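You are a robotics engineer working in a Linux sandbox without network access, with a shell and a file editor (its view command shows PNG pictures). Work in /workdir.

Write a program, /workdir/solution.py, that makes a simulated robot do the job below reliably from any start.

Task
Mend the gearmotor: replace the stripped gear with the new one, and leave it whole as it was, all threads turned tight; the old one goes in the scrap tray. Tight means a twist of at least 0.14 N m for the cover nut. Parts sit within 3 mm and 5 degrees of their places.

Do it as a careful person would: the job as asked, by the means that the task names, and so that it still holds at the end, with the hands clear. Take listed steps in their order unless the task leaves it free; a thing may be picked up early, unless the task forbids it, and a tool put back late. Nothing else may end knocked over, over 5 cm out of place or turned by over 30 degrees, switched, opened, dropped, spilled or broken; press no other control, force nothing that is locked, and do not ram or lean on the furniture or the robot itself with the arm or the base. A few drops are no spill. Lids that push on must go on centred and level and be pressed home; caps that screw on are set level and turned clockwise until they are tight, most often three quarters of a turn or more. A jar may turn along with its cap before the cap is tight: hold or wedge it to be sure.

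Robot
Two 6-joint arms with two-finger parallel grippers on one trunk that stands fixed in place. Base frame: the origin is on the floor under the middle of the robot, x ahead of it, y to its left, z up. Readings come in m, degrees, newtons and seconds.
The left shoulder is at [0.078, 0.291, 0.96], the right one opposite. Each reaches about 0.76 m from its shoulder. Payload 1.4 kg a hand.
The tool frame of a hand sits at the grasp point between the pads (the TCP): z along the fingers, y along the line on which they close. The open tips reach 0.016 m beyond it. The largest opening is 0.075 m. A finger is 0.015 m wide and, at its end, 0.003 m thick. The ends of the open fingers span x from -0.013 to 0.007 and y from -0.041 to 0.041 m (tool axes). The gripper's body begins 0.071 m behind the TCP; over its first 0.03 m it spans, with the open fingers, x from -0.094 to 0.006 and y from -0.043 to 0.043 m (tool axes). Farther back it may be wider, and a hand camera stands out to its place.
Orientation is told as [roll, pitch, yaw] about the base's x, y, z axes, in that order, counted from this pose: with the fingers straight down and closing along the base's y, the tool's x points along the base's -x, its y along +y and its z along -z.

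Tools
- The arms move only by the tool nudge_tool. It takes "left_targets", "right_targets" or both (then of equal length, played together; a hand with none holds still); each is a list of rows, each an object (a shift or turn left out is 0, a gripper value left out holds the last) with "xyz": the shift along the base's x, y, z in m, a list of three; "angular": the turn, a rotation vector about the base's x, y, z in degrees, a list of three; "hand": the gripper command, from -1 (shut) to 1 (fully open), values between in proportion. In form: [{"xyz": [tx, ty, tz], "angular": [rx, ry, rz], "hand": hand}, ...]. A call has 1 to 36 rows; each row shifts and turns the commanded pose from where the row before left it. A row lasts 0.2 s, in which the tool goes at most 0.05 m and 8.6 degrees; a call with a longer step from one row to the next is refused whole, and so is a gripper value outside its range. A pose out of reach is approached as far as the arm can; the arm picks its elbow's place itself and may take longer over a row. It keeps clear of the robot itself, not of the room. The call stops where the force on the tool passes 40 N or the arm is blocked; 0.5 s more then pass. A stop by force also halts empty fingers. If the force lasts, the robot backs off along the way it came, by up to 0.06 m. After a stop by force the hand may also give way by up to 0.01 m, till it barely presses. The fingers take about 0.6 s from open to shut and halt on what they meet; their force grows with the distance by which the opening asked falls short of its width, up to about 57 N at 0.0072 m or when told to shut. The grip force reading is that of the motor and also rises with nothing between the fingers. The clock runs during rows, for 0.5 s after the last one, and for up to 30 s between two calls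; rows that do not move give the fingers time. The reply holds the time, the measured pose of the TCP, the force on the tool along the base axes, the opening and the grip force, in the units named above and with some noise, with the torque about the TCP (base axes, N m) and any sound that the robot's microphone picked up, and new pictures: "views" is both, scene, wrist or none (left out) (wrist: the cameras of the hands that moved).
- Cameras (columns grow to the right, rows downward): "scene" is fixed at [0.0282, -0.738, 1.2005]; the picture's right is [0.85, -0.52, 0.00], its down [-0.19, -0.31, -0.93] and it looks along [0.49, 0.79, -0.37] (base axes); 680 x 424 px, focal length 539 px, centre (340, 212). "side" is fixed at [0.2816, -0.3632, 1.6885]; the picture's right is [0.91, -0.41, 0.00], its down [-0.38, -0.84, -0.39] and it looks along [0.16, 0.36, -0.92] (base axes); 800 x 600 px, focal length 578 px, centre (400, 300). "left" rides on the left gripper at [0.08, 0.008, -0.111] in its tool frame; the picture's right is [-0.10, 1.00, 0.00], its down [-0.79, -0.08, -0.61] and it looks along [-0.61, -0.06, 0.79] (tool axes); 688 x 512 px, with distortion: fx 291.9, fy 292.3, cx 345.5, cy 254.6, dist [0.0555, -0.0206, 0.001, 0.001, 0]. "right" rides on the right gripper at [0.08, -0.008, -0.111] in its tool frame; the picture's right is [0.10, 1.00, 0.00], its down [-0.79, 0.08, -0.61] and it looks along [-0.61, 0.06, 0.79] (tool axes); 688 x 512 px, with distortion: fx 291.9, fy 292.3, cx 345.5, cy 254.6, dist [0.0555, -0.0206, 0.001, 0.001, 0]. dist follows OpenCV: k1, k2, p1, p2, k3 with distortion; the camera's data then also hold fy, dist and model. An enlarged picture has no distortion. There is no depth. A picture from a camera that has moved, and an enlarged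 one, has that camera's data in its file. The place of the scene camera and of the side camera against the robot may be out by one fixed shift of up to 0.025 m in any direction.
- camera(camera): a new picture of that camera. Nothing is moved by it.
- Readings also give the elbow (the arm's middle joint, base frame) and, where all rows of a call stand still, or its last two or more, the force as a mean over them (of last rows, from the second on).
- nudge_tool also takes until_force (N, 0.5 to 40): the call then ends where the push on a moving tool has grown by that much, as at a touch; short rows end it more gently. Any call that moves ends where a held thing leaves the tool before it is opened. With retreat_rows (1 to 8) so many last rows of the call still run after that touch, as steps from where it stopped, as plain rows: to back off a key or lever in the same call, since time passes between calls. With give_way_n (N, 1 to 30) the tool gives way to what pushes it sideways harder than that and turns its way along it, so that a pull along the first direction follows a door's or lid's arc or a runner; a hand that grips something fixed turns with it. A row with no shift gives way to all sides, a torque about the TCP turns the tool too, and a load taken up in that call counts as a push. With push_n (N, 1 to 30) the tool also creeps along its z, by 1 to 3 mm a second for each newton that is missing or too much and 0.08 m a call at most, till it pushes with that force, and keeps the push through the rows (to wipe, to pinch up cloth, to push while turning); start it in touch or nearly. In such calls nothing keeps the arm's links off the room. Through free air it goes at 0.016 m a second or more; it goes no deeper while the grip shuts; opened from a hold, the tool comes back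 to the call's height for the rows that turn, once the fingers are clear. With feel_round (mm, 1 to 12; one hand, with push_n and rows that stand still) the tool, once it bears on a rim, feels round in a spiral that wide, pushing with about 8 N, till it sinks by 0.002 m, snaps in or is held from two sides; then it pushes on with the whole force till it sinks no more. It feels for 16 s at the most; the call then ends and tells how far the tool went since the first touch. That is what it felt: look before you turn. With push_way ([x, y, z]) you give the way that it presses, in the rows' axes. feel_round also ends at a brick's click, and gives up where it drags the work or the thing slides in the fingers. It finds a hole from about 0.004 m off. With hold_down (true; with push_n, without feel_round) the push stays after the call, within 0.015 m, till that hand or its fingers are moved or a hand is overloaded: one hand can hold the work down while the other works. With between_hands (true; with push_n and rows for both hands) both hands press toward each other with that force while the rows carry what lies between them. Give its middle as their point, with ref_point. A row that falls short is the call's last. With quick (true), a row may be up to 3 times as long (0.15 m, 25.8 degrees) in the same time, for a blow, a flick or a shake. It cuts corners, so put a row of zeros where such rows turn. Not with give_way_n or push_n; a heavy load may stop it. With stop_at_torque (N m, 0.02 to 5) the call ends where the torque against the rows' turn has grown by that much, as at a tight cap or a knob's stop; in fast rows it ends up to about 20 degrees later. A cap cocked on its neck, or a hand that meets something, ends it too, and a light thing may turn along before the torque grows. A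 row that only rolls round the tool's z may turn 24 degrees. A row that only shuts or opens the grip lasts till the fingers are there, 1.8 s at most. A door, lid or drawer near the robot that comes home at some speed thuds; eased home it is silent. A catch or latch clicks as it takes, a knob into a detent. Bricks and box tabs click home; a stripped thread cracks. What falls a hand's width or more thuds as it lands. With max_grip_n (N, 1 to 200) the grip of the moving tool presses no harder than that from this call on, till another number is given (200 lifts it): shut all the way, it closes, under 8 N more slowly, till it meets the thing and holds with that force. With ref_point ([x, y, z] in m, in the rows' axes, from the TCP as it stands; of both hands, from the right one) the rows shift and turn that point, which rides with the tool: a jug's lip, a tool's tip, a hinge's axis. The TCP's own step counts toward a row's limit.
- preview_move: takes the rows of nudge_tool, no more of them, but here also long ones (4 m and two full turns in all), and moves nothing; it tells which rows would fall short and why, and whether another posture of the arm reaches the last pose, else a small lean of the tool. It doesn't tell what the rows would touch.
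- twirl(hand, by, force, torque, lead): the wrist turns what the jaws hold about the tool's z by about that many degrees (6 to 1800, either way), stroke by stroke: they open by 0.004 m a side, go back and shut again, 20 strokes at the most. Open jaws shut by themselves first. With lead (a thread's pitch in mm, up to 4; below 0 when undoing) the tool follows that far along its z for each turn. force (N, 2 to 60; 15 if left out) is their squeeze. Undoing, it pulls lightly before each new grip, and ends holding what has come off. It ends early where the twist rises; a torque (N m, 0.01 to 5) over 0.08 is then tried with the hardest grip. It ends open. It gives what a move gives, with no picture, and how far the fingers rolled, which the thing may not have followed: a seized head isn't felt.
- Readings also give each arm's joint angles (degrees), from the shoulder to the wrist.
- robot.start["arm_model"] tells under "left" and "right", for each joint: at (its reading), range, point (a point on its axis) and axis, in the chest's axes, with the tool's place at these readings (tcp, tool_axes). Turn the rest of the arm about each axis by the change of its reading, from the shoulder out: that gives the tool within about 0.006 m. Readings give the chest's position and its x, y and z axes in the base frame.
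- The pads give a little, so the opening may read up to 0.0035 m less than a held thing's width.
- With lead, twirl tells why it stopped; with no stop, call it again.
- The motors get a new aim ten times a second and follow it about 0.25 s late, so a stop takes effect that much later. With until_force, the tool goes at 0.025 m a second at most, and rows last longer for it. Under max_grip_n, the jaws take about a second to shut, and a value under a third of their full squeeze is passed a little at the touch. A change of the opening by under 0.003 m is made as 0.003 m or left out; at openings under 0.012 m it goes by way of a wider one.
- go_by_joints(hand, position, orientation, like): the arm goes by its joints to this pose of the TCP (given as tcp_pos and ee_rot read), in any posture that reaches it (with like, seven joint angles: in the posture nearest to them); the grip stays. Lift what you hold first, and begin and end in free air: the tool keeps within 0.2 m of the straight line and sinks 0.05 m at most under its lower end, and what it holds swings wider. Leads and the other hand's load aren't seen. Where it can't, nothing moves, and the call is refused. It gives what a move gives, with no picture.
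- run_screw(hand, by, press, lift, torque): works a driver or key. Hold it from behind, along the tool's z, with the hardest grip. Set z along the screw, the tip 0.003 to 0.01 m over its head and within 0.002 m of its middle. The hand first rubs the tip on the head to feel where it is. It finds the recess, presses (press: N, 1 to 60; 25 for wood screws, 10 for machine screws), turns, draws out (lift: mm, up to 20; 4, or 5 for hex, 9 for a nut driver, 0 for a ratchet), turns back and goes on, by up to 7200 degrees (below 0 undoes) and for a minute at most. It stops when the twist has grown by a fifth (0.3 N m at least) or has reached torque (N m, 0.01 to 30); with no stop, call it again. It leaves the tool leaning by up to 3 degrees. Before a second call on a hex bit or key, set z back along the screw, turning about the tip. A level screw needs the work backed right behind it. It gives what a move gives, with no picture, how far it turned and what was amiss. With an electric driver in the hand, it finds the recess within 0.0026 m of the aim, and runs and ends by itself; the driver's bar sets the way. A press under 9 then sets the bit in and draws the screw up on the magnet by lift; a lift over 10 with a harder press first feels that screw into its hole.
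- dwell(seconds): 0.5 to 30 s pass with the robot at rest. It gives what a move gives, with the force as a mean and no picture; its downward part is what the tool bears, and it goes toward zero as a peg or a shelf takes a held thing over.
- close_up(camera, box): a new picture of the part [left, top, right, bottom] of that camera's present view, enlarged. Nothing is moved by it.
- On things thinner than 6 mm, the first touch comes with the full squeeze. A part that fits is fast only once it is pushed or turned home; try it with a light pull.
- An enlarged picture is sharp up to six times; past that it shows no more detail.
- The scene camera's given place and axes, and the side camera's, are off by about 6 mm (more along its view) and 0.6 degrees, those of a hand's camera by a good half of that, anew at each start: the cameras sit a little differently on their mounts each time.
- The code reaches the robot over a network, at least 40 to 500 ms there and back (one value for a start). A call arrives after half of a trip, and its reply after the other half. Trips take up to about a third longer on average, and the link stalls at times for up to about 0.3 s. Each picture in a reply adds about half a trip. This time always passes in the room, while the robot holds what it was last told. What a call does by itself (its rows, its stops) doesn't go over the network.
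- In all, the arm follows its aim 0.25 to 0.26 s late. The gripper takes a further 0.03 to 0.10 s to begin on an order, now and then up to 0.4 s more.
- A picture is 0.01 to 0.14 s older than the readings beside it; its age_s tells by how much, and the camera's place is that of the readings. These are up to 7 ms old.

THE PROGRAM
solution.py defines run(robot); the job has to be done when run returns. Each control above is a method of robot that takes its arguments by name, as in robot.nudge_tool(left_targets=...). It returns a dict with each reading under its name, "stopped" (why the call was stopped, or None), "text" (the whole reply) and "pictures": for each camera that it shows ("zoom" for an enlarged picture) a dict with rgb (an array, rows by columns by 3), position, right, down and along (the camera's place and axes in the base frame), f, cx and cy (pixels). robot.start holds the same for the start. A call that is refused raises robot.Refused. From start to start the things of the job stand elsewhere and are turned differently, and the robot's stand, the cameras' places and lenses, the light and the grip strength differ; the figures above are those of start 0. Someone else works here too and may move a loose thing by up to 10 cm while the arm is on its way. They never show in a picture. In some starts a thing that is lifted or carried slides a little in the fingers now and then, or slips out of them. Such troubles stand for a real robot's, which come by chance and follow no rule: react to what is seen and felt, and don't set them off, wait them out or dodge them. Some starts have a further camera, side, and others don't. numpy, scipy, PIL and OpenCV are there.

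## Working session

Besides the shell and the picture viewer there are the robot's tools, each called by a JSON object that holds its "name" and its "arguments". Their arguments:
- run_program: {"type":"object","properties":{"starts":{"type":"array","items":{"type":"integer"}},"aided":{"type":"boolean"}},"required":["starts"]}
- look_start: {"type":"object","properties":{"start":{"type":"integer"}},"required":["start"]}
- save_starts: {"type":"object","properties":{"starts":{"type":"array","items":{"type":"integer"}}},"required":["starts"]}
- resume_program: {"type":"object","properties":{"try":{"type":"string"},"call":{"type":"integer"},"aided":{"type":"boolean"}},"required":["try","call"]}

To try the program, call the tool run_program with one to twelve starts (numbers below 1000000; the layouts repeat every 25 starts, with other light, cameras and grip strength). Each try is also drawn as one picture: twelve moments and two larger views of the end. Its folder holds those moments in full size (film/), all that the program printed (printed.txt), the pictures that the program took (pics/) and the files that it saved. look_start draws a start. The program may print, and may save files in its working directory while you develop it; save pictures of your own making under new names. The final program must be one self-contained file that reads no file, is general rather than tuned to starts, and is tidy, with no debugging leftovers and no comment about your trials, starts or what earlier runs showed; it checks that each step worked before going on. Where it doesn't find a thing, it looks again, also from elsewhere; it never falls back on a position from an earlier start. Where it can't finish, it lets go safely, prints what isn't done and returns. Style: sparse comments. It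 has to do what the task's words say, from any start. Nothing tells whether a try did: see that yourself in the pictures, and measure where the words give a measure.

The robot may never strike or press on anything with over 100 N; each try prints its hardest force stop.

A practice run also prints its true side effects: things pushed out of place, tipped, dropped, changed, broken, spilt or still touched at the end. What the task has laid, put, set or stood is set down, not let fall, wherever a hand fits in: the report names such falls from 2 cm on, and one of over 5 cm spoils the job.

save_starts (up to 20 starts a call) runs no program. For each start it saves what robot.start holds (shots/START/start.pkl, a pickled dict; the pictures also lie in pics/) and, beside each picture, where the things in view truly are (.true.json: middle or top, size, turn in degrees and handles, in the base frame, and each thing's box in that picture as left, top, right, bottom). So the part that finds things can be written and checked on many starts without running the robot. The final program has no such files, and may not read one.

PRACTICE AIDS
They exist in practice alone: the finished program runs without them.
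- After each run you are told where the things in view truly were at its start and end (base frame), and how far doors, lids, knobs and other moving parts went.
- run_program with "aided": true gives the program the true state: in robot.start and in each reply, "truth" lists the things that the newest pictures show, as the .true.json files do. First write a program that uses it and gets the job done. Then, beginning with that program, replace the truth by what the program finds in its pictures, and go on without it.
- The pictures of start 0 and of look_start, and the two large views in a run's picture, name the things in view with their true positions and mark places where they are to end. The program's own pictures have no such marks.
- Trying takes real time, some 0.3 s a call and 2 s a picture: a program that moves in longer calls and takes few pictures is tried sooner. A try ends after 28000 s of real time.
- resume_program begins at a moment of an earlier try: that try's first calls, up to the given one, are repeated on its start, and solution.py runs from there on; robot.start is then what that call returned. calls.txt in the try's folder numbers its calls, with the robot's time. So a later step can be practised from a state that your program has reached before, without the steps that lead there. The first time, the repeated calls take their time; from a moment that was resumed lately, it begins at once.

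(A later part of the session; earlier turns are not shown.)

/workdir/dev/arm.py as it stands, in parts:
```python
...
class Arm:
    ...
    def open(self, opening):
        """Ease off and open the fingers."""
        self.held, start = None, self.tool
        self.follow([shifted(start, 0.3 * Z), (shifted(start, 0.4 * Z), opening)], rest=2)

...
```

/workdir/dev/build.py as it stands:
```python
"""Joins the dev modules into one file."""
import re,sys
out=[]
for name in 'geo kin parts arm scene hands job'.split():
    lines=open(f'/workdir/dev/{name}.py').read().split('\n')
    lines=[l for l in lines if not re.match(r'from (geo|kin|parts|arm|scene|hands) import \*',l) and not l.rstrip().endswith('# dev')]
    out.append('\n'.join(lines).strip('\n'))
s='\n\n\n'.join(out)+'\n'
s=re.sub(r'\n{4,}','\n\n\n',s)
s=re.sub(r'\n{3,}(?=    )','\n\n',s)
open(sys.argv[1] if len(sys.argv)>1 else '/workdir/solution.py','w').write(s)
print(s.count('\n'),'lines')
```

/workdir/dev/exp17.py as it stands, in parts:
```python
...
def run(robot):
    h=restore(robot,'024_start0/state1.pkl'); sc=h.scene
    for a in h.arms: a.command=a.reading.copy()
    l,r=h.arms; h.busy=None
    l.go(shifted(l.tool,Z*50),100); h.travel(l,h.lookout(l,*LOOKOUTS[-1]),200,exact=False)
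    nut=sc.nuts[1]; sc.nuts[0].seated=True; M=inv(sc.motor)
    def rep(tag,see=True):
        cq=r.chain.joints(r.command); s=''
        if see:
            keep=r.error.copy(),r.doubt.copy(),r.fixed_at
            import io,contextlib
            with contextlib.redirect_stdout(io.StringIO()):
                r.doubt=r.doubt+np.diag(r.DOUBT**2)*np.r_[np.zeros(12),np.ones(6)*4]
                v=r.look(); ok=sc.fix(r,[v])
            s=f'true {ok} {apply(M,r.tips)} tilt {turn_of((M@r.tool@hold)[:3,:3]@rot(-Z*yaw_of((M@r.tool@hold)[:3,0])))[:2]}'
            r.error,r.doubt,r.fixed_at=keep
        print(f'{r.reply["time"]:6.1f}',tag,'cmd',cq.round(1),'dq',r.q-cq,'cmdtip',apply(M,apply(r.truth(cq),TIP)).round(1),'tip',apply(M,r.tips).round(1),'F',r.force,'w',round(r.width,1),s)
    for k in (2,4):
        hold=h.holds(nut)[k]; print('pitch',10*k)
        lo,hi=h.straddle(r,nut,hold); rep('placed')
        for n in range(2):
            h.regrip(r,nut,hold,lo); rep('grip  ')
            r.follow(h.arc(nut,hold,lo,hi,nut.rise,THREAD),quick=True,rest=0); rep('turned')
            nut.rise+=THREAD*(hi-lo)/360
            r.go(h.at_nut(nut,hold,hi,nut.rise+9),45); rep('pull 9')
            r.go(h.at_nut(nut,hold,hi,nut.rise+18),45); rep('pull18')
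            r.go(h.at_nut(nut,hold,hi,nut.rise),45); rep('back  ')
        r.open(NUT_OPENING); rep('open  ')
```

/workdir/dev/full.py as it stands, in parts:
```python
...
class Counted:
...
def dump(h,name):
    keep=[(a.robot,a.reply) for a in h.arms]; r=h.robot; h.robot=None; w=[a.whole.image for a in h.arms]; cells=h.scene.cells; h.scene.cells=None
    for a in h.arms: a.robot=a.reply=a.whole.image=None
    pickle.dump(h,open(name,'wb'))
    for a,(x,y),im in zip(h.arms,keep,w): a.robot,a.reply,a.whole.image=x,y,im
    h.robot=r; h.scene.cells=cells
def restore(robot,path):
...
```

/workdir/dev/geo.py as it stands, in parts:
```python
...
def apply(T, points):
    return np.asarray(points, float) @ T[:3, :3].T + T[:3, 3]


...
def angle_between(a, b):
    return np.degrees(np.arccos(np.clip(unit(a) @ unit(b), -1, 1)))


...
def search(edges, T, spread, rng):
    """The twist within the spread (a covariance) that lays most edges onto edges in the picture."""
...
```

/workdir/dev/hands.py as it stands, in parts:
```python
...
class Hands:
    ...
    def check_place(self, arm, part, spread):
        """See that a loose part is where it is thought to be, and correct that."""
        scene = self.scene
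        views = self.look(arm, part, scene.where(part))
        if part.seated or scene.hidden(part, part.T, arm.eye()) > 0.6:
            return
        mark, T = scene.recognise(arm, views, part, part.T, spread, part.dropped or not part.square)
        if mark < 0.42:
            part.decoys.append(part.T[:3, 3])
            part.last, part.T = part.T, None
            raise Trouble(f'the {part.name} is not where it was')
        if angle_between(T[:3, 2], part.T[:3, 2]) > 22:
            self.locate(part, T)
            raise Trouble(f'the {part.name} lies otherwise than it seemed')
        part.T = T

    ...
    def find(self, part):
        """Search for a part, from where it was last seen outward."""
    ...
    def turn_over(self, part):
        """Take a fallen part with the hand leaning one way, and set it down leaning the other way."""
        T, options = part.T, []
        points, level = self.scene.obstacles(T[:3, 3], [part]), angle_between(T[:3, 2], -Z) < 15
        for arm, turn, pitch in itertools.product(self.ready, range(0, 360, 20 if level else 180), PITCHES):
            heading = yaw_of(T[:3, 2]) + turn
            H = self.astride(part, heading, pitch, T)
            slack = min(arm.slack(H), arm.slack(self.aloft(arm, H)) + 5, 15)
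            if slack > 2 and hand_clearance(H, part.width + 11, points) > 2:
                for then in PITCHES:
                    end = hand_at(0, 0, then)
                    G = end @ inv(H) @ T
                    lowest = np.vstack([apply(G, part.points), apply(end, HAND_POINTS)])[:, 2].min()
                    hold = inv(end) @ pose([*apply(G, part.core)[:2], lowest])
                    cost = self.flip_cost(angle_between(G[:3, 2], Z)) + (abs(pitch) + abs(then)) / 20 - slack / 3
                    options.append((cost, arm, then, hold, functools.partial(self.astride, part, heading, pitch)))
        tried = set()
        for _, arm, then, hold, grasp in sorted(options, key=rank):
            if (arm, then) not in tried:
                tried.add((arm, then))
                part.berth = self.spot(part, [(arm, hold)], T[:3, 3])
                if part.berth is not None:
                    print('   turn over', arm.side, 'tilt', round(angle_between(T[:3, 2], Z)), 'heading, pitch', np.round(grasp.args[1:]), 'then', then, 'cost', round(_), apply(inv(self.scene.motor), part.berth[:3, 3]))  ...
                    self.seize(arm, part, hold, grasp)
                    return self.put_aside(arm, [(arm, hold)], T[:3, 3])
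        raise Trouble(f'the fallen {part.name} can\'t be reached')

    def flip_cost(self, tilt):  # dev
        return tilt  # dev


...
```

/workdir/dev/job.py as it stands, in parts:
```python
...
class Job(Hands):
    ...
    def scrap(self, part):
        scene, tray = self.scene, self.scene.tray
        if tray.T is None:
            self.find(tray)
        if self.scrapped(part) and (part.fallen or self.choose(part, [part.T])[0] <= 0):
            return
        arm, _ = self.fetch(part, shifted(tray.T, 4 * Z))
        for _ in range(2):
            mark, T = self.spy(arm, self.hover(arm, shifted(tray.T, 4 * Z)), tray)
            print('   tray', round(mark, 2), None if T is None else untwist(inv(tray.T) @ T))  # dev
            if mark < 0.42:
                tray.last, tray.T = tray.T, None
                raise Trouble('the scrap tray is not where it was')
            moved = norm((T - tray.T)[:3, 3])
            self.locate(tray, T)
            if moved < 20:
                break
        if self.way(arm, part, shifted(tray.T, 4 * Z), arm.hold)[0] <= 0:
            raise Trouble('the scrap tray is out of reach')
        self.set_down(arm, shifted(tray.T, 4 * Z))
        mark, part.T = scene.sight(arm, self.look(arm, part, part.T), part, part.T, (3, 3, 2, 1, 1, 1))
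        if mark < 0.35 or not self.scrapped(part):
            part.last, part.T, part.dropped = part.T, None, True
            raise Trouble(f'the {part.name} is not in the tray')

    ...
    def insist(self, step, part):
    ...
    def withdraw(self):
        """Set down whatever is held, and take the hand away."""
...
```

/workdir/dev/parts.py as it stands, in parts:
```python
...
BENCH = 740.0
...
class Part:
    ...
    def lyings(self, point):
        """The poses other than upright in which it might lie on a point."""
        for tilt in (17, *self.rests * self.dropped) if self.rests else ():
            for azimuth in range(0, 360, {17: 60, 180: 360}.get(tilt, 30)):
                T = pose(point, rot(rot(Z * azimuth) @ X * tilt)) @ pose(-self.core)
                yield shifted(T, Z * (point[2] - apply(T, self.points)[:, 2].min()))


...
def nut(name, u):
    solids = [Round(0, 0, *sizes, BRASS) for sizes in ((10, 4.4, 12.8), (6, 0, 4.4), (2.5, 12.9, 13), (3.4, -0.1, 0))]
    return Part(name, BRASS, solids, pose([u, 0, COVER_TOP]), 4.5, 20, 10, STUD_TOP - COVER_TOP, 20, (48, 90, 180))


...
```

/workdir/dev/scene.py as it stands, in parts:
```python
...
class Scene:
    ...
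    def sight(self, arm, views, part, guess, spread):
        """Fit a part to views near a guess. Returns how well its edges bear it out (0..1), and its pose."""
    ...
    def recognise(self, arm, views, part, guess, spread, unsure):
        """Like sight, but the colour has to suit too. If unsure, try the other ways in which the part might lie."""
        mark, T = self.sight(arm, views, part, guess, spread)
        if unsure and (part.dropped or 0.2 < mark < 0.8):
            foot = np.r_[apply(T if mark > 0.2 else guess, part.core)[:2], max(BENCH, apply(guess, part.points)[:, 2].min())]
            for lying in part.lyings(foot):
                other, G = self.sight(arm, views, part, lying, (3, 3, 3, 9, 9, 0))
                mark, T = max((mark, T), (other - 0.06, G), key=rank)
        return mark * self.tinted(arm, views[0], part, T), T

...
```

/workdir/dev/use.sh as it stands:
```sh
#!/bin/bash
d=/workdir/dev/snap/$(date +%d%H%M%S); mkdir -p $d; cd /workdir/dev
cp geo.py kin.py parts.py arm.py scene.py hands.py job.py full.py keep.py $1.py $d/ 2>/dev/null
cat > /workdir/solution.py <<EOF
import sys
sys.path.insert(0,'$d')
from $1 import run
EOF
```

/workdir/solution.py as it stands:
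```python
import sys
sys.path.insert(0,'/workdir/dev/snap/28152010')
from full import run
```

```bash
cd /workdir; cat dev/t_flip.py; cat dev/t_lean.py; cat dev/keep.py; cat dev/exp19.py; cat dev/t_seat.py; ls runs | tail -30
```

```text
from t_lean import *
import re,sys
def study(s,name,G=None,label=''):
    sc,P,a=setup(s); p=P[name]; G=p.T if G is None else G; views=s['views'][::-1] if s['views'][0] is not s['views'][1] else s['views'][:1]
    p.dropped=True; out={}
    with contextlib.redirect_stdout(io.StringIO()):
        m,T=sc.sight(a,views,p,G,(4,4,3,5,5,5)); out['g']=(m,T)
        foot=np.r_[apply(T if m>0.2 else G,p.core)[:2],BENCH]
        for L in [pose(foot)]+list(p.lyings(foot)):
            k=round(angle_between(L[:3,2],Z)); f=sc.sight(a,views,p,L,(3,3,3,9,9,0)); out[k]=max(out.get(k,(0,T)),f,key=rank)
    print(label,name,' | '.join(f'{k}: {m:.2f} t{angle_between(T[:3,2],Z):.0f} z{apply(T,p.points)[:,2].min()-BENCH:.1f}' for k,(m,T) in out.items()))
if __name__=='__main__':
    S=shots('031_start121')
    for i in (3,4,5): study(S[i],'first nut',S[4]['parts']['first nut'][1],f'flipped {i}')
    S=shots('030_start14')
    for i in (47,48): study(S[i],'first nut',None,f'flipped {i} '+S[i]['tag'])
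    for r in ('031_start100','031_start112'):
        S=shots(r)
        for i,s in enumerate(S):
            if s['tag'].startswith('over') and not s['parts'][s['tag'][5:]][0] and 'cover' not in s['tag']: study(s,s['tag'][5:],None,f'upright {i}')
from dbg import *
import io,contextlib,time
class A:
    def __init__(s,sh,P): s.sh=sh; s.held=P.get(sh['held']); s.hold=sh['hold']; s.camera=sh['camera']
    def eye(s,v=None): return s.sh['eye']
    in_view=Arm.in_view
def setup(s):
    sc=Scene(); P={p.name:p for p in sc.parts}; sc.motor=s['motor']
    for n,(st,W) in s['parts'].items(): P[n].seated,P[n].T=st,W
    return sc,P,A(s,P)
if __name__=='__main__':
    S=shots('030_start16')
    for i in (20,22,21,56):
        s=S[i]; sc,P,a=setup(s); p=P['new gear']; G=S[20]['parts']['new gear'][1]
        for tilt,az in [(0,0)]+[(20,az) for az in range(0,360,60)]:
            g=pose([*G[:2,3],BENCH+p.radius*np.sin(np.radians(tilt))],rot(rot(Z*az)@X*tilt))
            t=time.time()
            with contextlib.redirect_stdout(io.StringIO()): m,T=sc.sight(a,s['views'][::-1] if i!=21 else s['views'][:1],p,g,[4,4,3,8,8,2])
            print(i,tilt,az,round(m,2),apply(inv(sc.motor),T[:3,3]),'axis',T[:3,2],round(angle_between(T[:3,2],Z),1),round(time.time()-t,2))
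import os,pickle,copy,cv2
N=[0]
def keep_shot(h,arm,tag,views):
    os.makedirs('shots',exist_ok=True); print('   shot',N[0],tag); small={}
    for v in views:
        if id(v) not in small:
            w=small[id(v)]=copy.copy(v); w.image=None; w.rgb=cv2.imencode('.png',v.rgb,[cv2.IMWRITE_PNG_COMPRESSION,1])[1]
    pickle.dump(dict(tag=tag,views=[small[id(v)] for v in views],eye=arm.eye(),camera=arm.camera,motor=h.scene.motor,held=arm.held and arm.held.name,hold=arm.hold,tool=arm.tool,side=arm.side,
        parts={p.name:(p.seated,h.scene.where(p)) for p in h.scene.parts}),open(f'shots/{N[0]}.pkl','wb')); N[0]+=1
import full
from full import *
import io,contextlib,re
def run(robot):
    t=robot.start['left_tcp_pos']; 
    s=int(re.search(r'start(\d+)',os.getcwd()).group(1))
    h=restore(robot,f'028_start{s}/state0.pkl'); sc=h.scene; h.busy=None; M=inv(sc.motor)
    try:
        for a in h.arms:
            a.command=a.reading.copy(); a.go(shifted(a.tool,Z*max(0,BENCH+220-a.tips[2])),100); h.travel(a,h.lookout(a,*LOOKOUTS[-1]),200,exact=False)
        opts=[(h.choose(n,[sc.where(n)]),n) for n in sc.nuts]
        (m,r,hold),nut=min(opts,key=lambda o:o[0][0])
        low,high=h.stroke(r,nut,hold); mid=(low+high)/2
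        h.travel(r,h.at_nut(nut,hold,mid,25),exact=False); sc.fix(r,[r.look()])
        rep=robot.camera(camera=r.side); print([k for k in rep])
        def see(tag):
            keep=r.error.copy(),r.doubt.copy(),r.fixed_at; t0=r.tool; J=np.array(r.reply[r.side+'_joint angles'] if r.side+'_joint angles' in r.reply else [0])
            v=r.look(); 
            with contextlib.redirect_stdout(io.StringIO()):
                r.doubt=r.doubt+np.diag(r.DOUBT**2)*np.r_[np.zeros(12),np.ones(6)*40]; ok=sc.fix(r,[v])
            d=r.error[12:]-keep[0][12:]; t1=r.tool
            r.error,r.doubt,r.fixed_at=keep
            moved=untwist(inv(r.reading@r.mount)@v.T)
            print(f'{r.reply["time"]:6.1f}',tag,ok,'q',r.q.round(1),'lag',(r.chain.joints(r.command)-r.q).round(1),'err',d.round(1),'dtool',(t1-t0)[:3,3].round(1),'moved',moved.round(1),'F',r.force)
        r.mount=Arm(robot,r.side).camera
        for quick in (True,True,False):
          for tag,b in (('high',high),('low ',low),('mid ',mid),('low ',low),('high',high),('mid ',mid)):
            r.follow(h.arc(r,nut,hold,b,25),quick=quick); see(tag+str(int(quick)))
            if tag!='mid ': r.follow([],rest=3); see('  rest')
    except Exception: traceback.print_exc(file=__import__('sys').stdout)
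    print('\n'*3+'.'*1500)
from t_lean import *
R={}
def quiet(f,*a):
    with contextlib.redirect_stdout(io.StringIO()): return f(*a)
for st in (1,2,3,4,5,6,7,8,9,10):
    S=shots(f'030_start{st}')
    for i,s in enumerate(S):
        kind,name=s['tag'].split(' ',1)
        if kind not in('seated','tight','held','scrapped'): continue
        sc,P,a=setup(s); p=P[name]; views=s['views'] if p.radius>50 else s['views'][::-1]
        if kind in('seated','tight'):
            R.setdefault((name,kind),[]).append(quiet(sc.on_pin,a,views,p))
            nxt={'new gear':'black gear','black gear':'blue gear','blue gear':'gold gear','gold gear':'output gear','output gear':'cover','cover':'first nut'}.get(name)
            if nxt: R.setdefault((nxt,'absent'),[]).append(quiet(sc.on_pin,a,s['views'],P[nxt]))
        elif kind=='scrapped':
            m,T=quiet(sc.sight,a,views,p,p.T,(3,3,2,1,1,1)); R.setdefault((name,kind),[]).append((m,norm(apply(inv(sc.tray.T),T[:3,3]))))
        elif 'nut' in name:
            G=s['tool']@s['hold']; m,T=quiet(sc.sight,a,views,p,G,(2,2,1.5,1,1,2)); R.setdefault((name,kind),[]).append((m,untwist(inv(G)@T)[0]))
for k,v in sorted(R.items()): print(f'{k[0]:14s}{k[1]:9s}',' '.join(f'{m:.2f}/{r:.1f}' for m,r in v))
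S=shots('030_start16')
for i in (20,22,21,56):
    s=S[i]; sc,P,a=setup(s); p=P['new gear']; G=S[20]['parts']['new gear'][1]
    m,T=quiet(sc.recognise,a,s['views'][::-1],p,G,(5,5,2,1,1,4),True); print(i,round(m,2),T[:3,2],apply(inv(sc.motor),T[:3,3]))
print('raised by 8 (home lowered)')
R={}
for st in (1,2,3,4,5,6,7,8,9,10):
    S=shots(f'030_start{st}')
    for i,s in enumerate(S):
        kind,name=s['tag'].split(' ',1)
        if kind not in('seated','tight'): continue
        sc,P,a=setup(s); p=P[name]; views=s['views'] if p.radius>50 else s['views'][::-1]
        p.home=shifted(p.home,-Z*{'new gear':5.5,'cover':13.7,'first nut':4.5,'second nut':4.5}.get(name,8))
        R.setdefault((name,kind),[]).append(quiet(sc.on_pin,a,views,p))
for k,v in sorted(R.items()): print(f'{k[0]:14s}{k[1]:9s}',' '.join(f'{m:.2f}/{r:.1f}' for m,r in v))
028_start7
028_start9
029_start0
029_start14
029_start16
029_start6
030_start1
030_start10
030_start14
030_start16
030_start2
030_start3
030_start4
030_start5
030_start6
030_start7
030_start8
030_start9
031_start100
031_start111
031_start112
031_start113
031_start115
031_start116
031_start117
031_start118
031_start119
031_start120
031_start121
031_start122
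```

```bash
cd /workdir/dev; time python t_flip.py 2>&1 | cut -c1-220
```

```text
flipped 3 first nut g: 0.85 t6 z-3.5 | 0: 0.88 t3 z-0.7 | 17: 0.88 t12 z0.1 | 48: 0.73 t51 z-0.6 | 90: 0.67 t82 z0.6 | 180: 0.65 t177 z-0.6
flipped 4 first nut g: 0.78 t6 z-4.1 | 0: 0.76 t6 z-2.7 | 17: 0.74 t7 z-1.5 | 48: 0.61 t50 z-3.3 | 90: 0.50 t83 z-2.3 | 180: 0.80 t179 z0.2
flipped 5 first nut g: 0.72 t1 z-4.2 | 0: 0.73 t1 z-3.5 | 17: 0.74 t1 z-3.2 | 48: 0.66 t39 z-1.0 | 90: 0.55 t77 z-4.0 | 180: 0.83 t180 z0.7
flipped 47 over first nut first nut g: 0.77 t1 z-2.0 | 0: 0.74 t15 z-0.7 | 17: 0.83 t7 z-1.5 | 48: 0.62 t33 z0.5 | 90: 0.51 t81 z-0.9 | 180: 0.83 t179 z-0.2
flipped 48 over first nut first nut g: 0.78 t0 z-3.5 | 0: 0.82 t0 z-3.1 | 17: 0.81 t0 z-2.6 | 48: 0.71 t40 z-1.2 | 90: 0.61 t79 z-4.4 | 180: 0.83 t180 z0.8
upright 19 stripped gear g: 0.83 t2 z6.6 | 0: 0.80 t2 z4.3 | 17: 0.85 t2 z6.8 | 142: 0.59 t160 z-4.0 | 180: 0.55 t174 z-3.1
upright 20 new gear g: 0.84 t1 z0.4 | 0: 0.84 t1 z0.4 | 17: 0.84 t1 z3.0 | 142: 0.43 t150 z-3.9 | 180: 0.37 t155 z-3.7
upright 21 new gear g: 0.85 t1 z1.9 | 0: 0.84 t1 z1.8 | 17: 0.86 t1 z2.8 | 142: 0.67 t179 z-5.9 | 180: 0.63 t179 z-6.2
upright 24 black gear g: 0.82 t4 z-2.2 | 0: 0.77 t4 z-2.3 | 17: 0.80 t4 z0.8 | 142: 0.73 t131 z-8.1 | 180: 0.67 t171 z-5.4
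upright 25 black gear g: 0.88 t1 z0.2 | 0: 0.82 t2 z0.1 | 17: 0.84 t2 z1.5 | 142: 0.65 t178 z-6.8 | 180: 0.57 t177 z-6.8
upright 28 blue gear g: 0.84 t1 z-0.1 | 0: 0.83 t1 z-0.0 | 17: 0.81 t1 z2.7 | 142: 0.43 t154 z-2.5 | 180: 0.43 t156 z-4.1
upright 29 blue gear g: 0.89 t1 z-0.0 | 0: 0.89 t1 z-0.0 | 17: 0.90 t1 z1.1 | 142: 0.38 t155 z1.2 | 180: 0.35 t154 z-5.5
upright 32 gold gear g: 0.89 t1 z2.4 | 0: 0.85 t1 z2.4 | 17: 0.87 t1 z5.2 | 142: 0.79 t179 z-2.1 | 180: 0.77 t179 z-2.9
upright 33 gold gear g: 0.92 t1 z1.0 | 0: 0.91 t1 z0.5 | 17: 0.91 t1 z1.6 | 142: 0.77 t179 z-7.2 | 180: 0.76 t179 z-7.5
upright 36 output gear g: 0.81 t0 z0.9 | 0: 0.81 t0 z1.0 | 17: 0.82 t0 z3.9 | 122: 0.41 t154 z-11.9
upright 37 output gear g: 0.76 t0 z0.7 | 0: 0.75 t0 z0.5 | 17: 0.76 t0 z1.9 | 122: 0.45 t139 z-5.2
upright 44 first nut g: 0.88 t1 z0.8 | 0: 0.85 t1 z0.8 | 17: 0.86 t1 z1.6 | 48: 0.64 t28 z6.1 | 90: 0.43 t63 z3.0 | 180: 0.52 t178 z2.6
upright 45 first nut g: 0.77 t0 z4.0 | 0: 0.79 t0 z3.7 | 17: 0.79 t0 z4.1 | 48: 0.78 t5 z5.5 | 90: 0.59 t79 z2.0 | 180: 0.30 t158 z2.2
upright 49 second nut g: 0.75 t5 z-0.6 | 0: 0.77 t0 z-1.4 | 17: 0.79 t1 z-0.5 | 48: 0.62 t37 z3.1 | 90: 0.52 t74 z-0.4 | 180: 0.49 t180 z1.2
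upright 50 second nut g: 0.87 t0 z-0.2 | 0: 0.85 t0 z0.0 | 17: 0.87 t0 z0.2 | 48: 0.61 t56 z-1.2 | 90: 0.53 t70 z-4.0 | 180: 0.35 t163 z-2.6
upright 19 stripped gear g: 0.75 t1 z1.1 | 0: 0.76 t1 z0.0 | 17: 0.78 t1 z0.9 | 142: 0.58 t165 z-7.9 | 180: 0.29 t171 z-0.2
upright 20 new gear g: 0.85 t1 z-0.0 | 0: 0.85 t1 z-0.0 | 17: 0.87 t1 z2.7 | 142: 0.48 t136 z-6.3 | 180: 0.46 t157 z-3.0
upright 21 new gear g: 0.79 t1 z-0.2 | 0: 0.80 t1 z-0.2 | 17: 0.81 t1 z1.1 | 142: 0.42 t155 z-2.2 | 180: 0.48 t154 z-3.9
upright 24 black gear g: 0.82 t1 z0.4 | 0: 0.80 t1 z0.3 | 17: 0.72 t17 z-2.2 | 142: 0.71 t155 z-5.2 | 180: 0.69 t170 z-5.5
upright 25 black gear g: 0.10 t3 z0.3 | 0: 0.06 t13 z-4.9 | 17: 0.14 t18 z-1.5 | 142: 0.19 t138 z-0.2 | 180: 0.08 t173 z1.7
upright 27 black gear g: 0.78 t1 z0.3 | 0: 0.79 t1 z0.3 | 17: 0.78 t17 z-2.9 | 142: 0.75 t154 z-5.7 | 180: 0.51 t156 z-2.9
upright 28 black gear g: 0.71 t3 z-1.5 | 0: 0.71 t3 z-1.6 | 17: 0.75 t3 z-0.1 | 142: 0.71 t170 z-6.9 | 180: 0.66 t172 z-7.1
upright 31 blue gear g: 0.72 t1 z-0.1 | 0: 0.73 t1 z-0.2 | 17: 0.77 t1 z3.1 | 142: 0.63 t172 z-3.8 | 180: 0.56 t160 z-4.3
upright 32 blue gear g: 0.74 t1 z-0.4 | 0: 0.77 t1 z-0.4 | 17: 0.76 t1 z1.4 | 142: 0.51 t156 z6.1 | 180: 0.49 t159 z-5.2
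upright 35 gold gear g: 0.89 t1 z0.2 | 0: 0.88 t1 z-0.0 | 17: 0.88 t1 z2.9 | 142: 0.75 t179 z-4.1 | 180: 0.72 t179 z-5.1
upright 36 gold gear g: 0.89 t1 z0.3 | 0: 0.92 t1 z0.2 | 17: 0.91 t1 z1.5 | 142: 0.81 t179 z-7.3 | 180: 0.80 t179 z-7.7
upright 39 output gear g: 0.79 t0 z0.7 | 0: 0.80 t0 z0.8 | 17: 0.77 t0 z3.6 | 122: 0.42 t143 z-9.9
upright 40 output gear g: 0.75 t0 z0.7 | 0: 0.75 t0 z0.4 | 17: 0.75 t0 z2.0 | 122: 0.52 t125 z-0.2
upright 47 first nut g: 0.78 t1 z-0.1 | 0: 0.82 t1 z-0.1 | 17: 0.84 t17 z-1.3 | 48: 0.54 t51 z-4.9 | 90: 0.49 t76 z-0.3 | 180: 0.51 t160 z-1.3
upright 48 first nut g: 0.86 t1 z-0.3 | 0: 0.78 t5 z-0.6 | 17: 0.81 t1 z0.2 | 48: 0.80 t6 z0.1 | 90: 0.53 t85 z-0.4 | 180: 0.59 t178 z2.6
upright 51 second nut g: 0.77 t6 z0.8 | 0: 0.82 t1 z1.3 | 17: 0.82 t1 z2.2 | 48: 0.78 t6 z3.4 | 90: 0.54 t57 z2.5 | 180: 0.49 t178 z3.3
upright 52 second nut g: 0.79 t4 z1.0 | 0: 0.80 t4 z0.6 | 17: 0.84 t1 z0.4 | 48: 0.57 t41 z1.4 | 90: 0.56 t82 z-1.2 | 180: 0.47 t179 z3.4
real	0m26.350s
user	0m33.816s
sys	0m0.132s
```

```bash
cd /workdir; cp -r dev/geo.py dev/kin.py dev/parts.py dev/arm.py dev/scene.py dev/hands.py dev/job.py /tmp/ ; mkdir -p dev/old/v7; cp dev/{geo,kin,parts,arm,scene,hands,job}.py dev/old/v7/
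python - <<'EOF'
import re
p='/workdir/dev/scene.py'; s=open(p).read()
old=s[s.index("        mark, T = self.sight(arm, views, part, guess, spread)\n        if unsure"):s.index("        return mark * self.tinted")]
new='''        def credit(fit, bias):
            """Nothing sinks into the bench. An overturned nut also shows the edges of an upright one, so it wins a tie."""
            sunk = max(0.0, BENCH - 1 - apply(fit[1], part.points)[:, 2].min())
            return fit[0] - 0.03 * sunk + (0.06 if part in self.nuts and fit[1][2, 2] < -0.9 else bias), *fit

        mark, T = fit = self.sight(arm, views, part, guess, spread)
        if unsure and (part.dropped or 0.2 < mark < 0.8):
            foot = np.r_[apply(T if mark > 0.2 else guess, part.core)[:2], max(BENCH, apply(guess, part.points)[:, 2].min())]
            others = [credit(self.sight(arm, views, part, lying, (3, 3, 3, 9, 9, 0)), -0.06) for lying in part.lyings(foot)]
            _, mark, T = max([credit(fit, 0.0), *others], key=rank)
'''
s=s.replace(old,new); open(p,'w').write(s)
p='/workdir/dev/hands.py'; s=open(p).read()
s=s.replace("""            part.last, part.T = part.T, None
        part.dropped = part.fallen
""","""            part.last, part.T, part.dropped = part.T, None, True
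""")
s=s.replace("cost = self.flip_cost(angle_between(G[:3, 2], Z)) + (abs(pitch) + abs(then)) / 20 - slack / 3\n","cost = angle_between(G[:3, 2], Z) + (abs(pitch) + abs(then)) / 20 - slack / 3\n                    cost += self.flip_cost(angle_between(G[:3, 2], Z))  # dev\n")
s=s.replace("        return tilt  # dev","        return 0  # dev")
open(p,'w').write(s)
EOF
grep -n "STEP\|Trouble\|found\|DONE" runs/031_start121/printed.txt | head -40; grep -n "STEP\|Trouble\|found\|DONE" runs/030_start14/printed.txt | head -50;  grep -n "STEP\|Trouble\|found\|DONE" runs/031_start118/printed.txt | head -50
```

```text
57:   found scrap tray [223.57  36.75   0.01] tilt 1.7
208:   found new gear [138.11 -78.3   -0.26] tilt 0.1
210:STEP 0 call 50 real 162
237:Trouble: stopped in row 9 (left hand): the held thing left the tool; the commanded pose is now the measured one.
250:   found first nut [-195.7    31.93   -2.69] tilt 6.2
281:STEP 1 call 117 real 561
307:STEP 2 call 159 real 880
323:STEP 3 call 178 real 957
339:STEP 4 call 197 real 1029
355:STEP 5 call 217 real 1119
371:STEP 6 call 236 real 1185
387:STEP 7 call 254 real 1266
405:   found scrap tray [224.08  37.84   1.4 ] tilt 1.5
409:STEP 8 call 275 real 1342
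430:Trouble: the new gear would not go down.
455:STEP 9 call 326 real 1604
477:STEP 10 call 350 real 1708
499:STEP 11 call 372 real 1800
521:Trouble: the gold gear would not go down.
546:Trouble: the gold gear would not go down.
571:Trouble: the gold gear would not go down.
592:Trouble: the gold gear has shifted in the fingers.
613:Trouble: the gold gear has shifted in the fingers.
639:STEP 12 call 523 real 2535
661:STEP 13 call 545 real 2619
685:STEP 14 call 571 real 2719
731:Trouble: the first nut would not take its thread.
781:Trouble: the first nut would not take its thread.
831:Trouble: the first nut would not take its thread.
881:Trouble: the first nut would not take its thread.
931:Trouble: the first nut would not take its thread.
981:Trouble: the first nut would not take its thread.
1031:Trouble: the first nut would not take its thread.
1081:Trouble: the first nut would not take its thread.
38:   found scrap tray [386.64   0.03   0.15] tilt 2.7
71:   found new gear [ 156.2  -109.44   -0.45] tilt 1.6
73:STEP 0 call 51 real 160
95:Trouble: the fingers missed the first nut.
101:   found first nut [-52.79  85.13  -2.2 ] tilt 5.8
117:STEP 1 call 115 real 542
151:STEP 2 call 175 real 937
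167:STEP 3 call 195 real 1009
183:STEP 4 call 213 real 1070
199:STEP 5 call 231 real 1141
215:STEP 6 call 250 real 1218
231:STEP 7 call 269 real 1290
263:   found scrap tray [384.6    0.46   0.11] tilt 1.2
267:STEP 8 call 312 real 1465
287:STEP 9 call 335 real 1548
307:STEP 10 call 357 real 1624
327:STEP 11 call 380 real 1701
347:STEP 12 call 402 real 1782
367:STEP 13 call 425 real 1852
388:STEP 14 call 448 real 1927
439:Trouble: the first nut would not take its thread.
493:Trouble: the first nut would not take its thread.
547:Trouble: the first nut would not take its thread.
602:Trouble: the first nut would not take its thread.
656:Trouble: the first nut would not take its thread.
710:Trouble: the first nut would not take its thread.
766:Trouble: the first nut would not take its thread.
820:Trouble: the first nut would not take its thread.
62:   found scrap tray [382.8   -1.06   0.09] tilt 0.8
201:   found new gear [-36.63  50.     3.95] tilt 21.0
203:STEP 0 call 50 real 143
230:STEP 1 call 93 real 422
265:STEP 2 call 153 real 779
281:STEP 3 call 173 real 852
297:STEP 4 call 192 real 915
313:STEP 5 call 211 real 1001
329:STEP 6 call 229 real 1071
345:STEP 7 call 247 real 1135
382:   found scrap tray [382.7   -7.28   0.41] tilt 2.4
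386:STEP 8 call 292 real 1328
401:Trouble: the new gear is not where it was.
418:   found new gear [-35.8   50.67   5.67] tilt 20.4
432:Trouble: the new gear is not where it was.
735:   found new gear [-36.51  50.56   5.16] tilt 20.5
749:Trouble: the new gear is not where it was.
766:   found new gear [-35.99  50.85   5.47] tilt 20.1
780:Trouble: the new gear is not where it was.
1091:   found new gear [-36.38  50.54   4.93] tilt 20.4
1105:Trouble: the new gear is not where it was.
1122:   found new gear [-36.1   50.98   5.54] tilt 20.0
1136:Trouble: the new gear is not where it was.
1419:   found new gear [-36.4   50.56   5.05] tilt 20.4
1433:Trouble: the new gear is not where it was.
1454:   found new gear [-36.42  50.56   5.12] tilt 20.3
1468:Trouble: the new gear is not where it was.
```

```bash
cd /workdir; cat > dev/exp20.py <<'EOF'
import full
from full import *
import re
def run(robot):
    s=int(re.search(r'start(\d+)',os.getcwd()).group(1))
    if s==118: return full.run(robot,'031_start118/state8.pkl',8,8)
    robot=Counted(robot)
    h=restore(robot,{121:'031_start121',14:'030_start14'}[s]+'/state1.pkl'); nut=h.scene.nuts[0]
    try:
        nut.last,nut.T,nut.dropped=nut.T,None,True
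        h.find(nut)
        print('STEP 0 call',robot.n); h.insist(h.remove,nut); dump(h,'state1.pkl')
        print('STEP 1 call',robot.n); h.insist(h.fasten,nut)
        print('DONE')
    except Exception: traceback.print_exc(file=__import__('sys').stdout)
    try: h.withdraw()
    except Exception: traceback.print_exc(file=__import__('sys').stdout)
    print('\n'*3+'.'*1500)
EOF
bash dev/use.sh exp20; cat solution.py
```

```text
import sys
sys.path.insert(0,'/workdir/dev/snap/28170335')
from exp20 import run
```

{"name": "resume_program", "arguments": {"try": "031_start121", "call": 117}}

```text
start 121: the program ran to its end; ended at 554 s after 182 calls; force stops 0; side effects: none; picture: runs/032_start121/film.png
truly, at the start (base frame, m): new gear middle [0.381, -0.06, 0.747], turned -61.0 degrees; black gear middle [0.46, 0.111, 0.807], turned -90.0 degrees; blue gear middle [0.46, 0.085, 0.814], turned -90.0 degrees; gold gear middle [0.46, 0.058, 0.821], turned -90.0 degrees; output gear middle [0.46, 0.029, 0.839], turned -90.0 degrees; gear cover plate middle [0.46, 0.08, 0.841], turned -90.0 degrees; cover nut middle [0.46, 0.178, 0.845], turned -90.0 degrees; cover nut middle [0.46, -0.018, 0.845], turned -90.0 degrees; stripped gear middle [0.46, 0.137, 0.8], turned -90.0 degrees; scrap tray top [0.503, -0.143, 0.744], turned 147.0 degrees; scrap tray middle [0.503, -0.143, 0.757], turned 147.0 degrees
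truly, at the end (base frame, m): new gear middle [0.381, -0.06, 0.747], turned -61.0 degrees; black gear middle [0.46, 0.111, 0.807], turned -90.0 degrees; blue gear middle [0.46, 0.085, 0.814], turned -90.0 degrees; gold gear middle [0.46, 0.058, 0.821], turned -90.0 degrees; output gear middle [0.46, 0.029, 0.839], turned -90.0 degrees; gear cover plate middle [0.46, 0.08, 0.841], turned -90.0 degrees; cover nut middle [0.46, 0.178, 0.845], turned -4.0 degrees; cover nut middle [0.46, -0.018, 0.845], turned -90.0 degrees; stripped gear middle [0.46, 0.137, 0.8], turned -90.0 degrees; scrap tray top [0.503, -0.143, 0.744], turned 147.0 degrees; scrap tray middle [0.503, -0.143, 0.757], turned 147.0 degrees
  -0.45 101.12] w 18.1 F [ 0.7 -0.3  0.8] T [ 0.1  -0.17 -0.09] 
  536.9 l    nip 8 idle 0.02 twist 0.11 [-96.56  -0.16 102.95] w 18.9 F [-0.7 -0.2 -0.4] T [0.12 0.03 0.13] 
  538.3 l    nip 3 idle 0.02 twist 0.16 [-96.24  -0.08 102.83] w 18.9 F [-1.7 -0.9  0. ] T [0.05 0.04 0.18] 
  539.7 l    nip -2 idle 0.02 twist 0.09 [-96.31  -0.   102.92] w 18.5 F [-1.2 -1.  -0.5] T [0.11 0.08 0.11] 
  541.1 l    nip -7 idle 0.02 twist 0.11 [-96.     0.82 102.89] w 18.1 F [-1.3 -0.7 -0.9] T [ 0.18 -0.04  0.13] 
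  542.5 l    nip -12 idle 0.02 twist 0.18 [-95.89   0.87 103.07] w 18.1 F [ 1.8 -1.8  0.6] T [0.03 0.02 0.2 ] 
  544.0 l    nip -17 idle 0.02 twist 0.17 [-95.87   1.03 103.04] w 18.1 F [ 0.4 -1.5 -0.2] T [0.14 0.04 0.19] 
  545.4 l    nip -22 idle 0.02 twist 0.27 [-95.79   0.68 103.02] w 18.1 F [ 1.2 -1.8  1.6] T [0.   0.02 0.29] 
   fix left True  0.7 maha 2.4 dtool [-0.18  0.95 -0.3 ] [-0.06  0.1  -0.14] [-17.  44.  67.  68.  90.  -1.]
   shot 21 over first nut
   seat 0.92 0.9
DONE



............................................................................................................................................................................................................................................................................................................................................................................................................................................................................................................................................................................................................................................................................................................................................................................................................................................................................................................................................................................................................................................................................................................................................................................................................................................................................................................................................................................................................................................................................................................................................................
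```

```bash
cd /workdir; grep -v 'sight .* met' runs/032_start121/printed.txt | grep -v '^   \(fix\|choose\|bare\|colour\)' | cut -c1-170 | head -90
```

```text
   shot 0 search new gear
   found first nut [-170.83  -32.68   -0.89] tilt 1.4
STEP 0 call 4
== remove first nut at 213.2
STEP 1 call 4
== fasten first nut at 213.2
   shot 1 over first nut
   found first nut [-168.68  -32.12   13.61] tilt 179.4
Trouble: the first nut lies otherwise than it seemed.
   turn over left tilt 179 heading, pitch [320.  45.] then -35 cost 98 [-171.12  -32.52    0.  ]
   shot 2 over first nut
   shot 3 over first nut
  237.9 l at first nut [-169.18  -31.17    6.2 ] w 31.4 F [-0.4 -0.1 -0.4] T [ 0.01 -0.02  0.02] 
  239.2 l gripped [-168.99  -30.99    6.27] w 18.9 F [ 0.4 -0.5  0.8] T [0.01 0.   0.  ] 
   shot 4 hover first nut
  254.1 l down 5 [-169.22  -31.26    1.91] w 18.9 F [-1.5 -0.7  1.8] T [-0.03  0.01 -0.01] 
   shot 5 search new gear
   found first nut [-180.63  -35.53    4.79] tilt 84.9
   turn over left tilt 85 heading, pitch [77. 15.] then -35 cost 32 [-183.11  -32.18    0.  ]
   shot 6 over first nut
   shot 7 over first nut
  285.8 l at first nut [-174.12  -35.66    4.15] w 30.7 F [ 1.2 -0.9 -0.5] T [0.01 0.02 0.02] 
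  287.0 l gripped [-173.79  -35.97    3.95] w 18.5 F [ 0.1 -0.6  0.2] T [0.   0.02 0.03] 
   shot 8 hover first nut
  298.6 l down 5 [-181.87  -31.53   -0.36] w 18.5 F [-0.7 -0.7  1.7] T [ 0.04  0.01 -0.03] 
   shot 9 search new gear
   found first nut [-189.22  -29.26    5.34] tilt 45.9
   turn over left tilt 46 heading, pitch [75. 15.] then -35 cost 2 [-183.11  -32.18    0.  ]
   shot 10 over first nut
   shot 11 over first nut
  330.1 l at first nut [-181.26  -30.91    5.82] w 31.4 F [ 1.3  0.2 -0.6] T [ 0.01  0.01 -0.01] 
  331.3 l gripped [-181.31  -31.07    5.72] w 18.5 F [ 0.2 -0.7  0.5] T [ 0.04 -0.03  0.  ] 
   shot 12 hover first nut
  342.5 l down 5 [-180.13  -30.17    2.53] w 18.5 F [-0.2  0.6  3.9] T [ 0.05  0.01 -0.03] 
   shot 13 search new gear
   found first nut [-179.08  -28.92   -0.1 ] tilt 11.8
   shot 14 over first nut
   shot 15 over first nut
  369.9 l at first nut [-182.58  -31.99    6.38] w 30.3 F [-1.   0.6  0.8] T [ 0.03  0.   -0.05] 
  371.2 l gripped [-182.48  -31.85    6.4 ] w 18.5 F [-0.8  0.1 -0.5] T [ 0.06  0.01 -0.03] 
   shot 16 hover first nut
  381.9 l down 5 [-170.31   -8.82    1.  ] w 18.5 F [-1.7 -0.1  4.1] T [ 0.01 -0.01 -0.03] 
   shot 17 over first nut
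   shot 18 over first nut
  395.9 l at first nut [-169.86   -8.19    4.73] w 31.4 F [-3.2 -0.2  0.6] T [-0.01 -0.01  0.01] 
  397.1 l gripped [-169.55   -8.35    4.94] w 18.5 F [-1.2 -0.2 -0.1] T [-0.01 -0.02 -0.01] 
   stroke left 0 -132 98
   shot 19 held first nut
  419.9 l over stud [-97.38  -1.24 109.81] w 18.5 F [-2.1  0.6  0.2] T [-0.02 -0.01 -0.03] 
  422.5 l pushed 0 [-98.11  -0.5  104.6 ] w 18.5 F [0.  0.1 0.6] T [0.01 0.   0.01] 
  424.5 l turned [-98.29   2.77 105.19] w 18.5 F [1.7 0.3 0.9] T [-0.01 -0.01 -0.02] 
  425.8 l pulled, rose by 14.6 [-98.67  -0.6  119.82] w 18.5 F [ 0.6 -1.3 -0.6] T [ 0.   -0.05  0.  ] 
   shot 20 held first nut
  431.3 l over stud [-98.12  -0.01 110.85] w 18.5 F [ 1.  -0.1 -1.1] T [ 0.01 -0.02 -0.01] 
  433.9 l pushed 0 [-97.4    1.31 102.03] w 18.5 F [ 3.  -0.7  2.8] T [ 0.09  0.09 -0.03] 
  435.9 l turned [-94.28   0.03 102.27] w 18.5 F [ 2.1 -1.4  1.7] T [-0.01  0.23  0.  ] 
  437.1 l pulled, rose by 0.9 [-94.73  -1.03 103.18] w 18.5 F [-2.   2.  -8.4] T [ 0.   -0.03  0.01] 
  447.8 l rise 4.09 False [-96.06  -0.03 107.94] w 18.5 F [ 1.  -0.9  1.1] T [-0.06  0.08  0.07] 
  456.4 l rise 3.58 False [-96.36   0.14 107.03] w 18.5 F [ 0.9 -0.5  1. ] T [-0.08 -0.01  0.06] 
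  465.0 l rise 3.07 False [-95.92  -0.04 105.82] w 18.9 F [ 2.1 -2.   0.6] T [0.13 0.3  0.06] 
  474.5 l rise 2.56 False [-96.23  -0.2  106.34] w 18.1 F [0.5 0.5 1.5] T [-0.07 -0.01  0.06] 
  482.7 l rise 2.04 False [-96.3    0.04 105.03] w 18.5 F [-0.7 -0.6  1.7] T [ 0.05 -0.05  0.08] 
  492.2 l rise 1.53 False [-96.05  -0.26 103.94] w 18.9 F [ 0.7 -1.4  1.3] T [-0.02  0.03  0.02] 
  501.0 l rise 1.02 False [-95.96   0.36 102.13] w 18.1 F [ 0.8 -0.9  0. ] T [ 0.11  0.3  -0.03] 
  511.6 l rise 0.51 False [-95.73  -0.33 102.25] w 18.5 F [-0.2  0.2  0.9] T [-0.04 -0.09  0.08] 
  521.7 l rise 0.00 False [-96.19   0.24 101.83] w 18.9 F [0.6 0.6 1.7] T [-0.04  0.1   0.01] 
   follow: ['time: 527.1', "left joints allow a turn about the tool's z of: [230.0, -10.0]", 'stopped in row 3 (left hand): the torque grew by the amount asked; the comma
  527.1 l rise 0.00 True [-96.5   -0.45 101.12] w 18.1 F [ 0.7 -0.3  0.8] T [ 0.1  -0.17 -0.09] 
  536.9 l    nip 8 idle 0.02 twist 0.11 [-96.56  -0.16 102.95] w 18.9 F [-0.7 -0.2 -0.4] T [0.12 0.03 0.13] 
  538.3 l    nip 3 idle 0.02 twist 0.16 [-96.24  -0.08 102.83] w 18.9 F [-1.7 -0.9  0. ] T [0.05 0.04 0.18] 
  539.7 l    nip -2 idle 0.02 twist 0.09 [-96.31  -0.   102.92] w 18.5 F [-1.2 -1.  -0.5] T [0.11 0.08 0.11] 
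  541.1 l    nip -7 idle 0.02 twist 0.11 [-96.     0.82 102.89] w 18.1 F [-1.3 -0.7 -0.9] T [ 0.18 -0.04  0.13] 
  542.5 l    nip -12 idle 0.02 twist 0.18 [-95.89   0.87 103.07] w 18.1 F [ 1.8 -1.8  0.6] T [0.03 0.02 0.2 ] 
  544.0 l    nip -17 idle 0.02 twist 0.17 [-95.87   1.03 103.04] w 18.1 F [ 0.4 -1.5 -0.2] T [0.14 0.04 0.19] 
  545.4 l    nip -22 idle 0.02 twist 0.27 [-95.79   0.68 103.02] w 18.1 F [ 1.2 -1.8  1.6] T [0.   0.02 0.29] 
   shot 21 over first nut
   seat 0.92 0.9
DONE



..........................................................................................................................................................................
```

View /workdir/runs/032_start121/film.png

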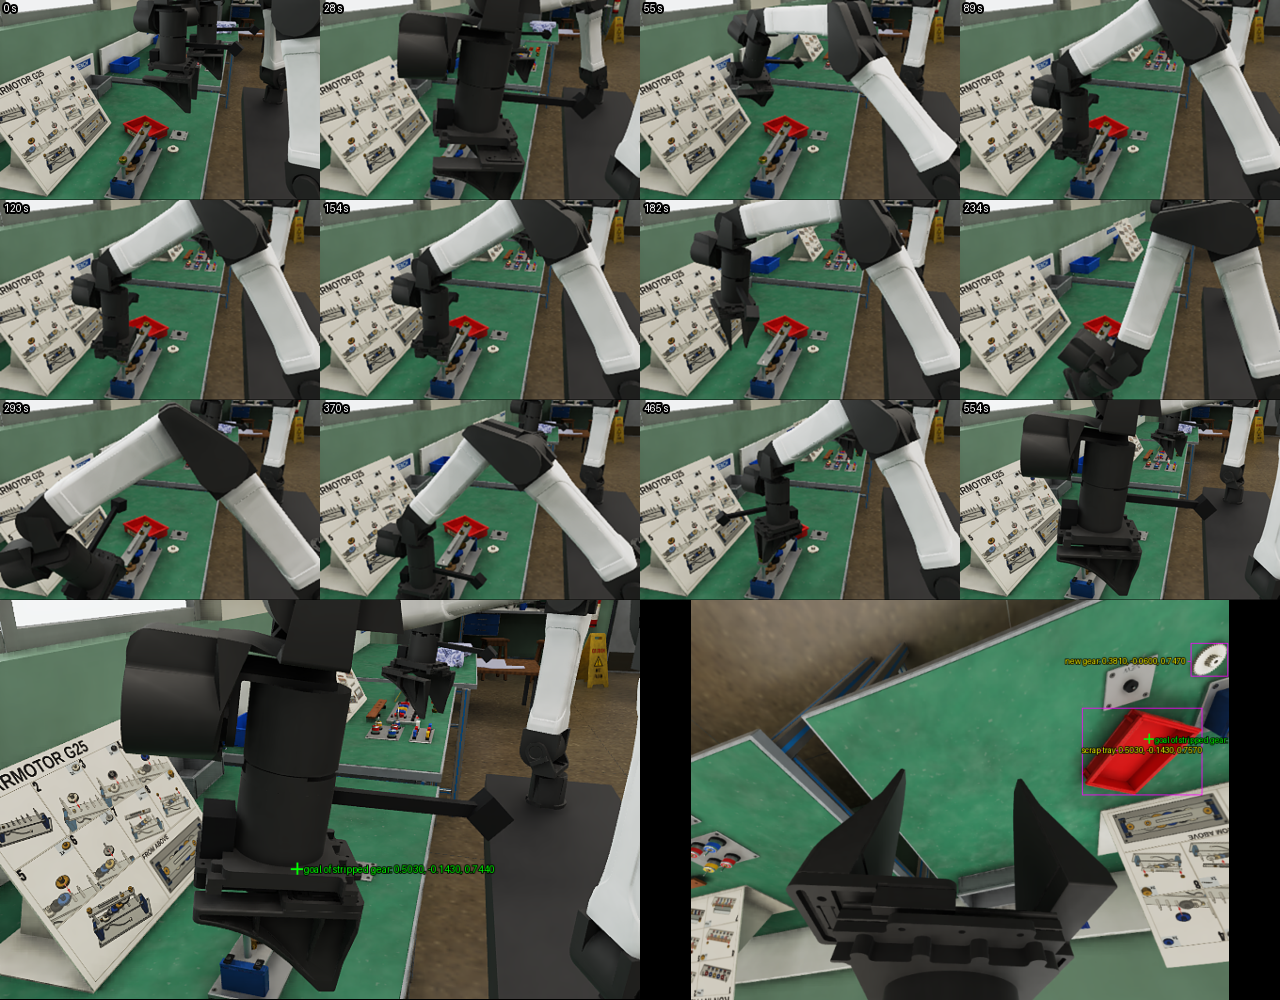

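```bash
cd /workdir; cat > dev/lint.py <<'EOF'
import ast,sys,builtins,symtable,re
src=open(sys.argv[1]).read(); tree=ast.parse(src)
top=symtable.symtable(src,'f','exec'); defined={s.get_name() for s in top.get_symbols() if s.is_assigned() or s.is_imported() or s.is_namespace()}
used=set()
def walk(t):
    for s in t.get_symbols():
        if s.is_referenced() and (s.is_global() or t is top): used.add(s.get_name())
        if t is not top and s.is_local() and s.is_assigned() and not s.is_referenced() and s.get_name()!='_' and t.get_type()=='function':
            if not any(s.get_name() in [x.get_name() for x in c.get_symbols() if x.is_free()] for c in t.get_children()): print('unused local',t.get_name(),s.get_name())
    for c in t.get_children(): walk(c)
walk(top)
print('undefined',used-defined-set(dir(builtins))); print('unused globals',defined-used)
attrs={n.attr for n in ast.walk(tree) if isinstance(n,ast.Attribute) and isinstance(n.ctx,ast.Load)}
stored={n.attr for n in ast.walk(tree) if isinstance(n,ast.Attribute) and isinstance(n.ctx,ast.Store)}
meths={f.name for c in tree.body if isinstance(c,ast.ClassDef) for f in c.body if isinstance(f,ast.FunctionDef)}
print('unused methods',meths-attrs-{'__init__'}); print('unread attrs',stored-attrs)
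selfs={n.attr for n in ast.walk(tree) if isinstance(n,ast.Attribute) and isinstance(n.value,ast.Name) and n.value.id in('self','scene','arm','part','nut')}
print('unknown attrs',selfs-stored-meths)
print('long lines',[(i+1,len(l)) for i,l in enumerate(src.split('\n')) if len(l)>130])
print('dev',[l for l in src.split('\n') if re.search(r'# dev|\bdev\b',l)])
EOF
python dev/build.py; python dev/lint.py solution.py
```

```text
1737 lines
unused local rim ring
unused local block inward
unused local __init__ step
unused local __init__ across
unused local rates back
unused local glide turn
unused local on_pin home
unused local on_pin spread
unused local genexpr k
unused local stroke points
unused local arc at
unused local stage T
undefined set()
unused globals {'least_squares', 'run'}
unused methods set()
unread attrs {'crease'}
unknown attrs {'CELL', 'DOUBT'}
long lines [(853, 134), (938, 131), (946, 143), (947, 131), (956, 142), (960, 134), (975, 137), (1000, 132), (1102, 131), (1103, 135), (1115, 142), (1288, 132), (1705, 139)]
dev []
```

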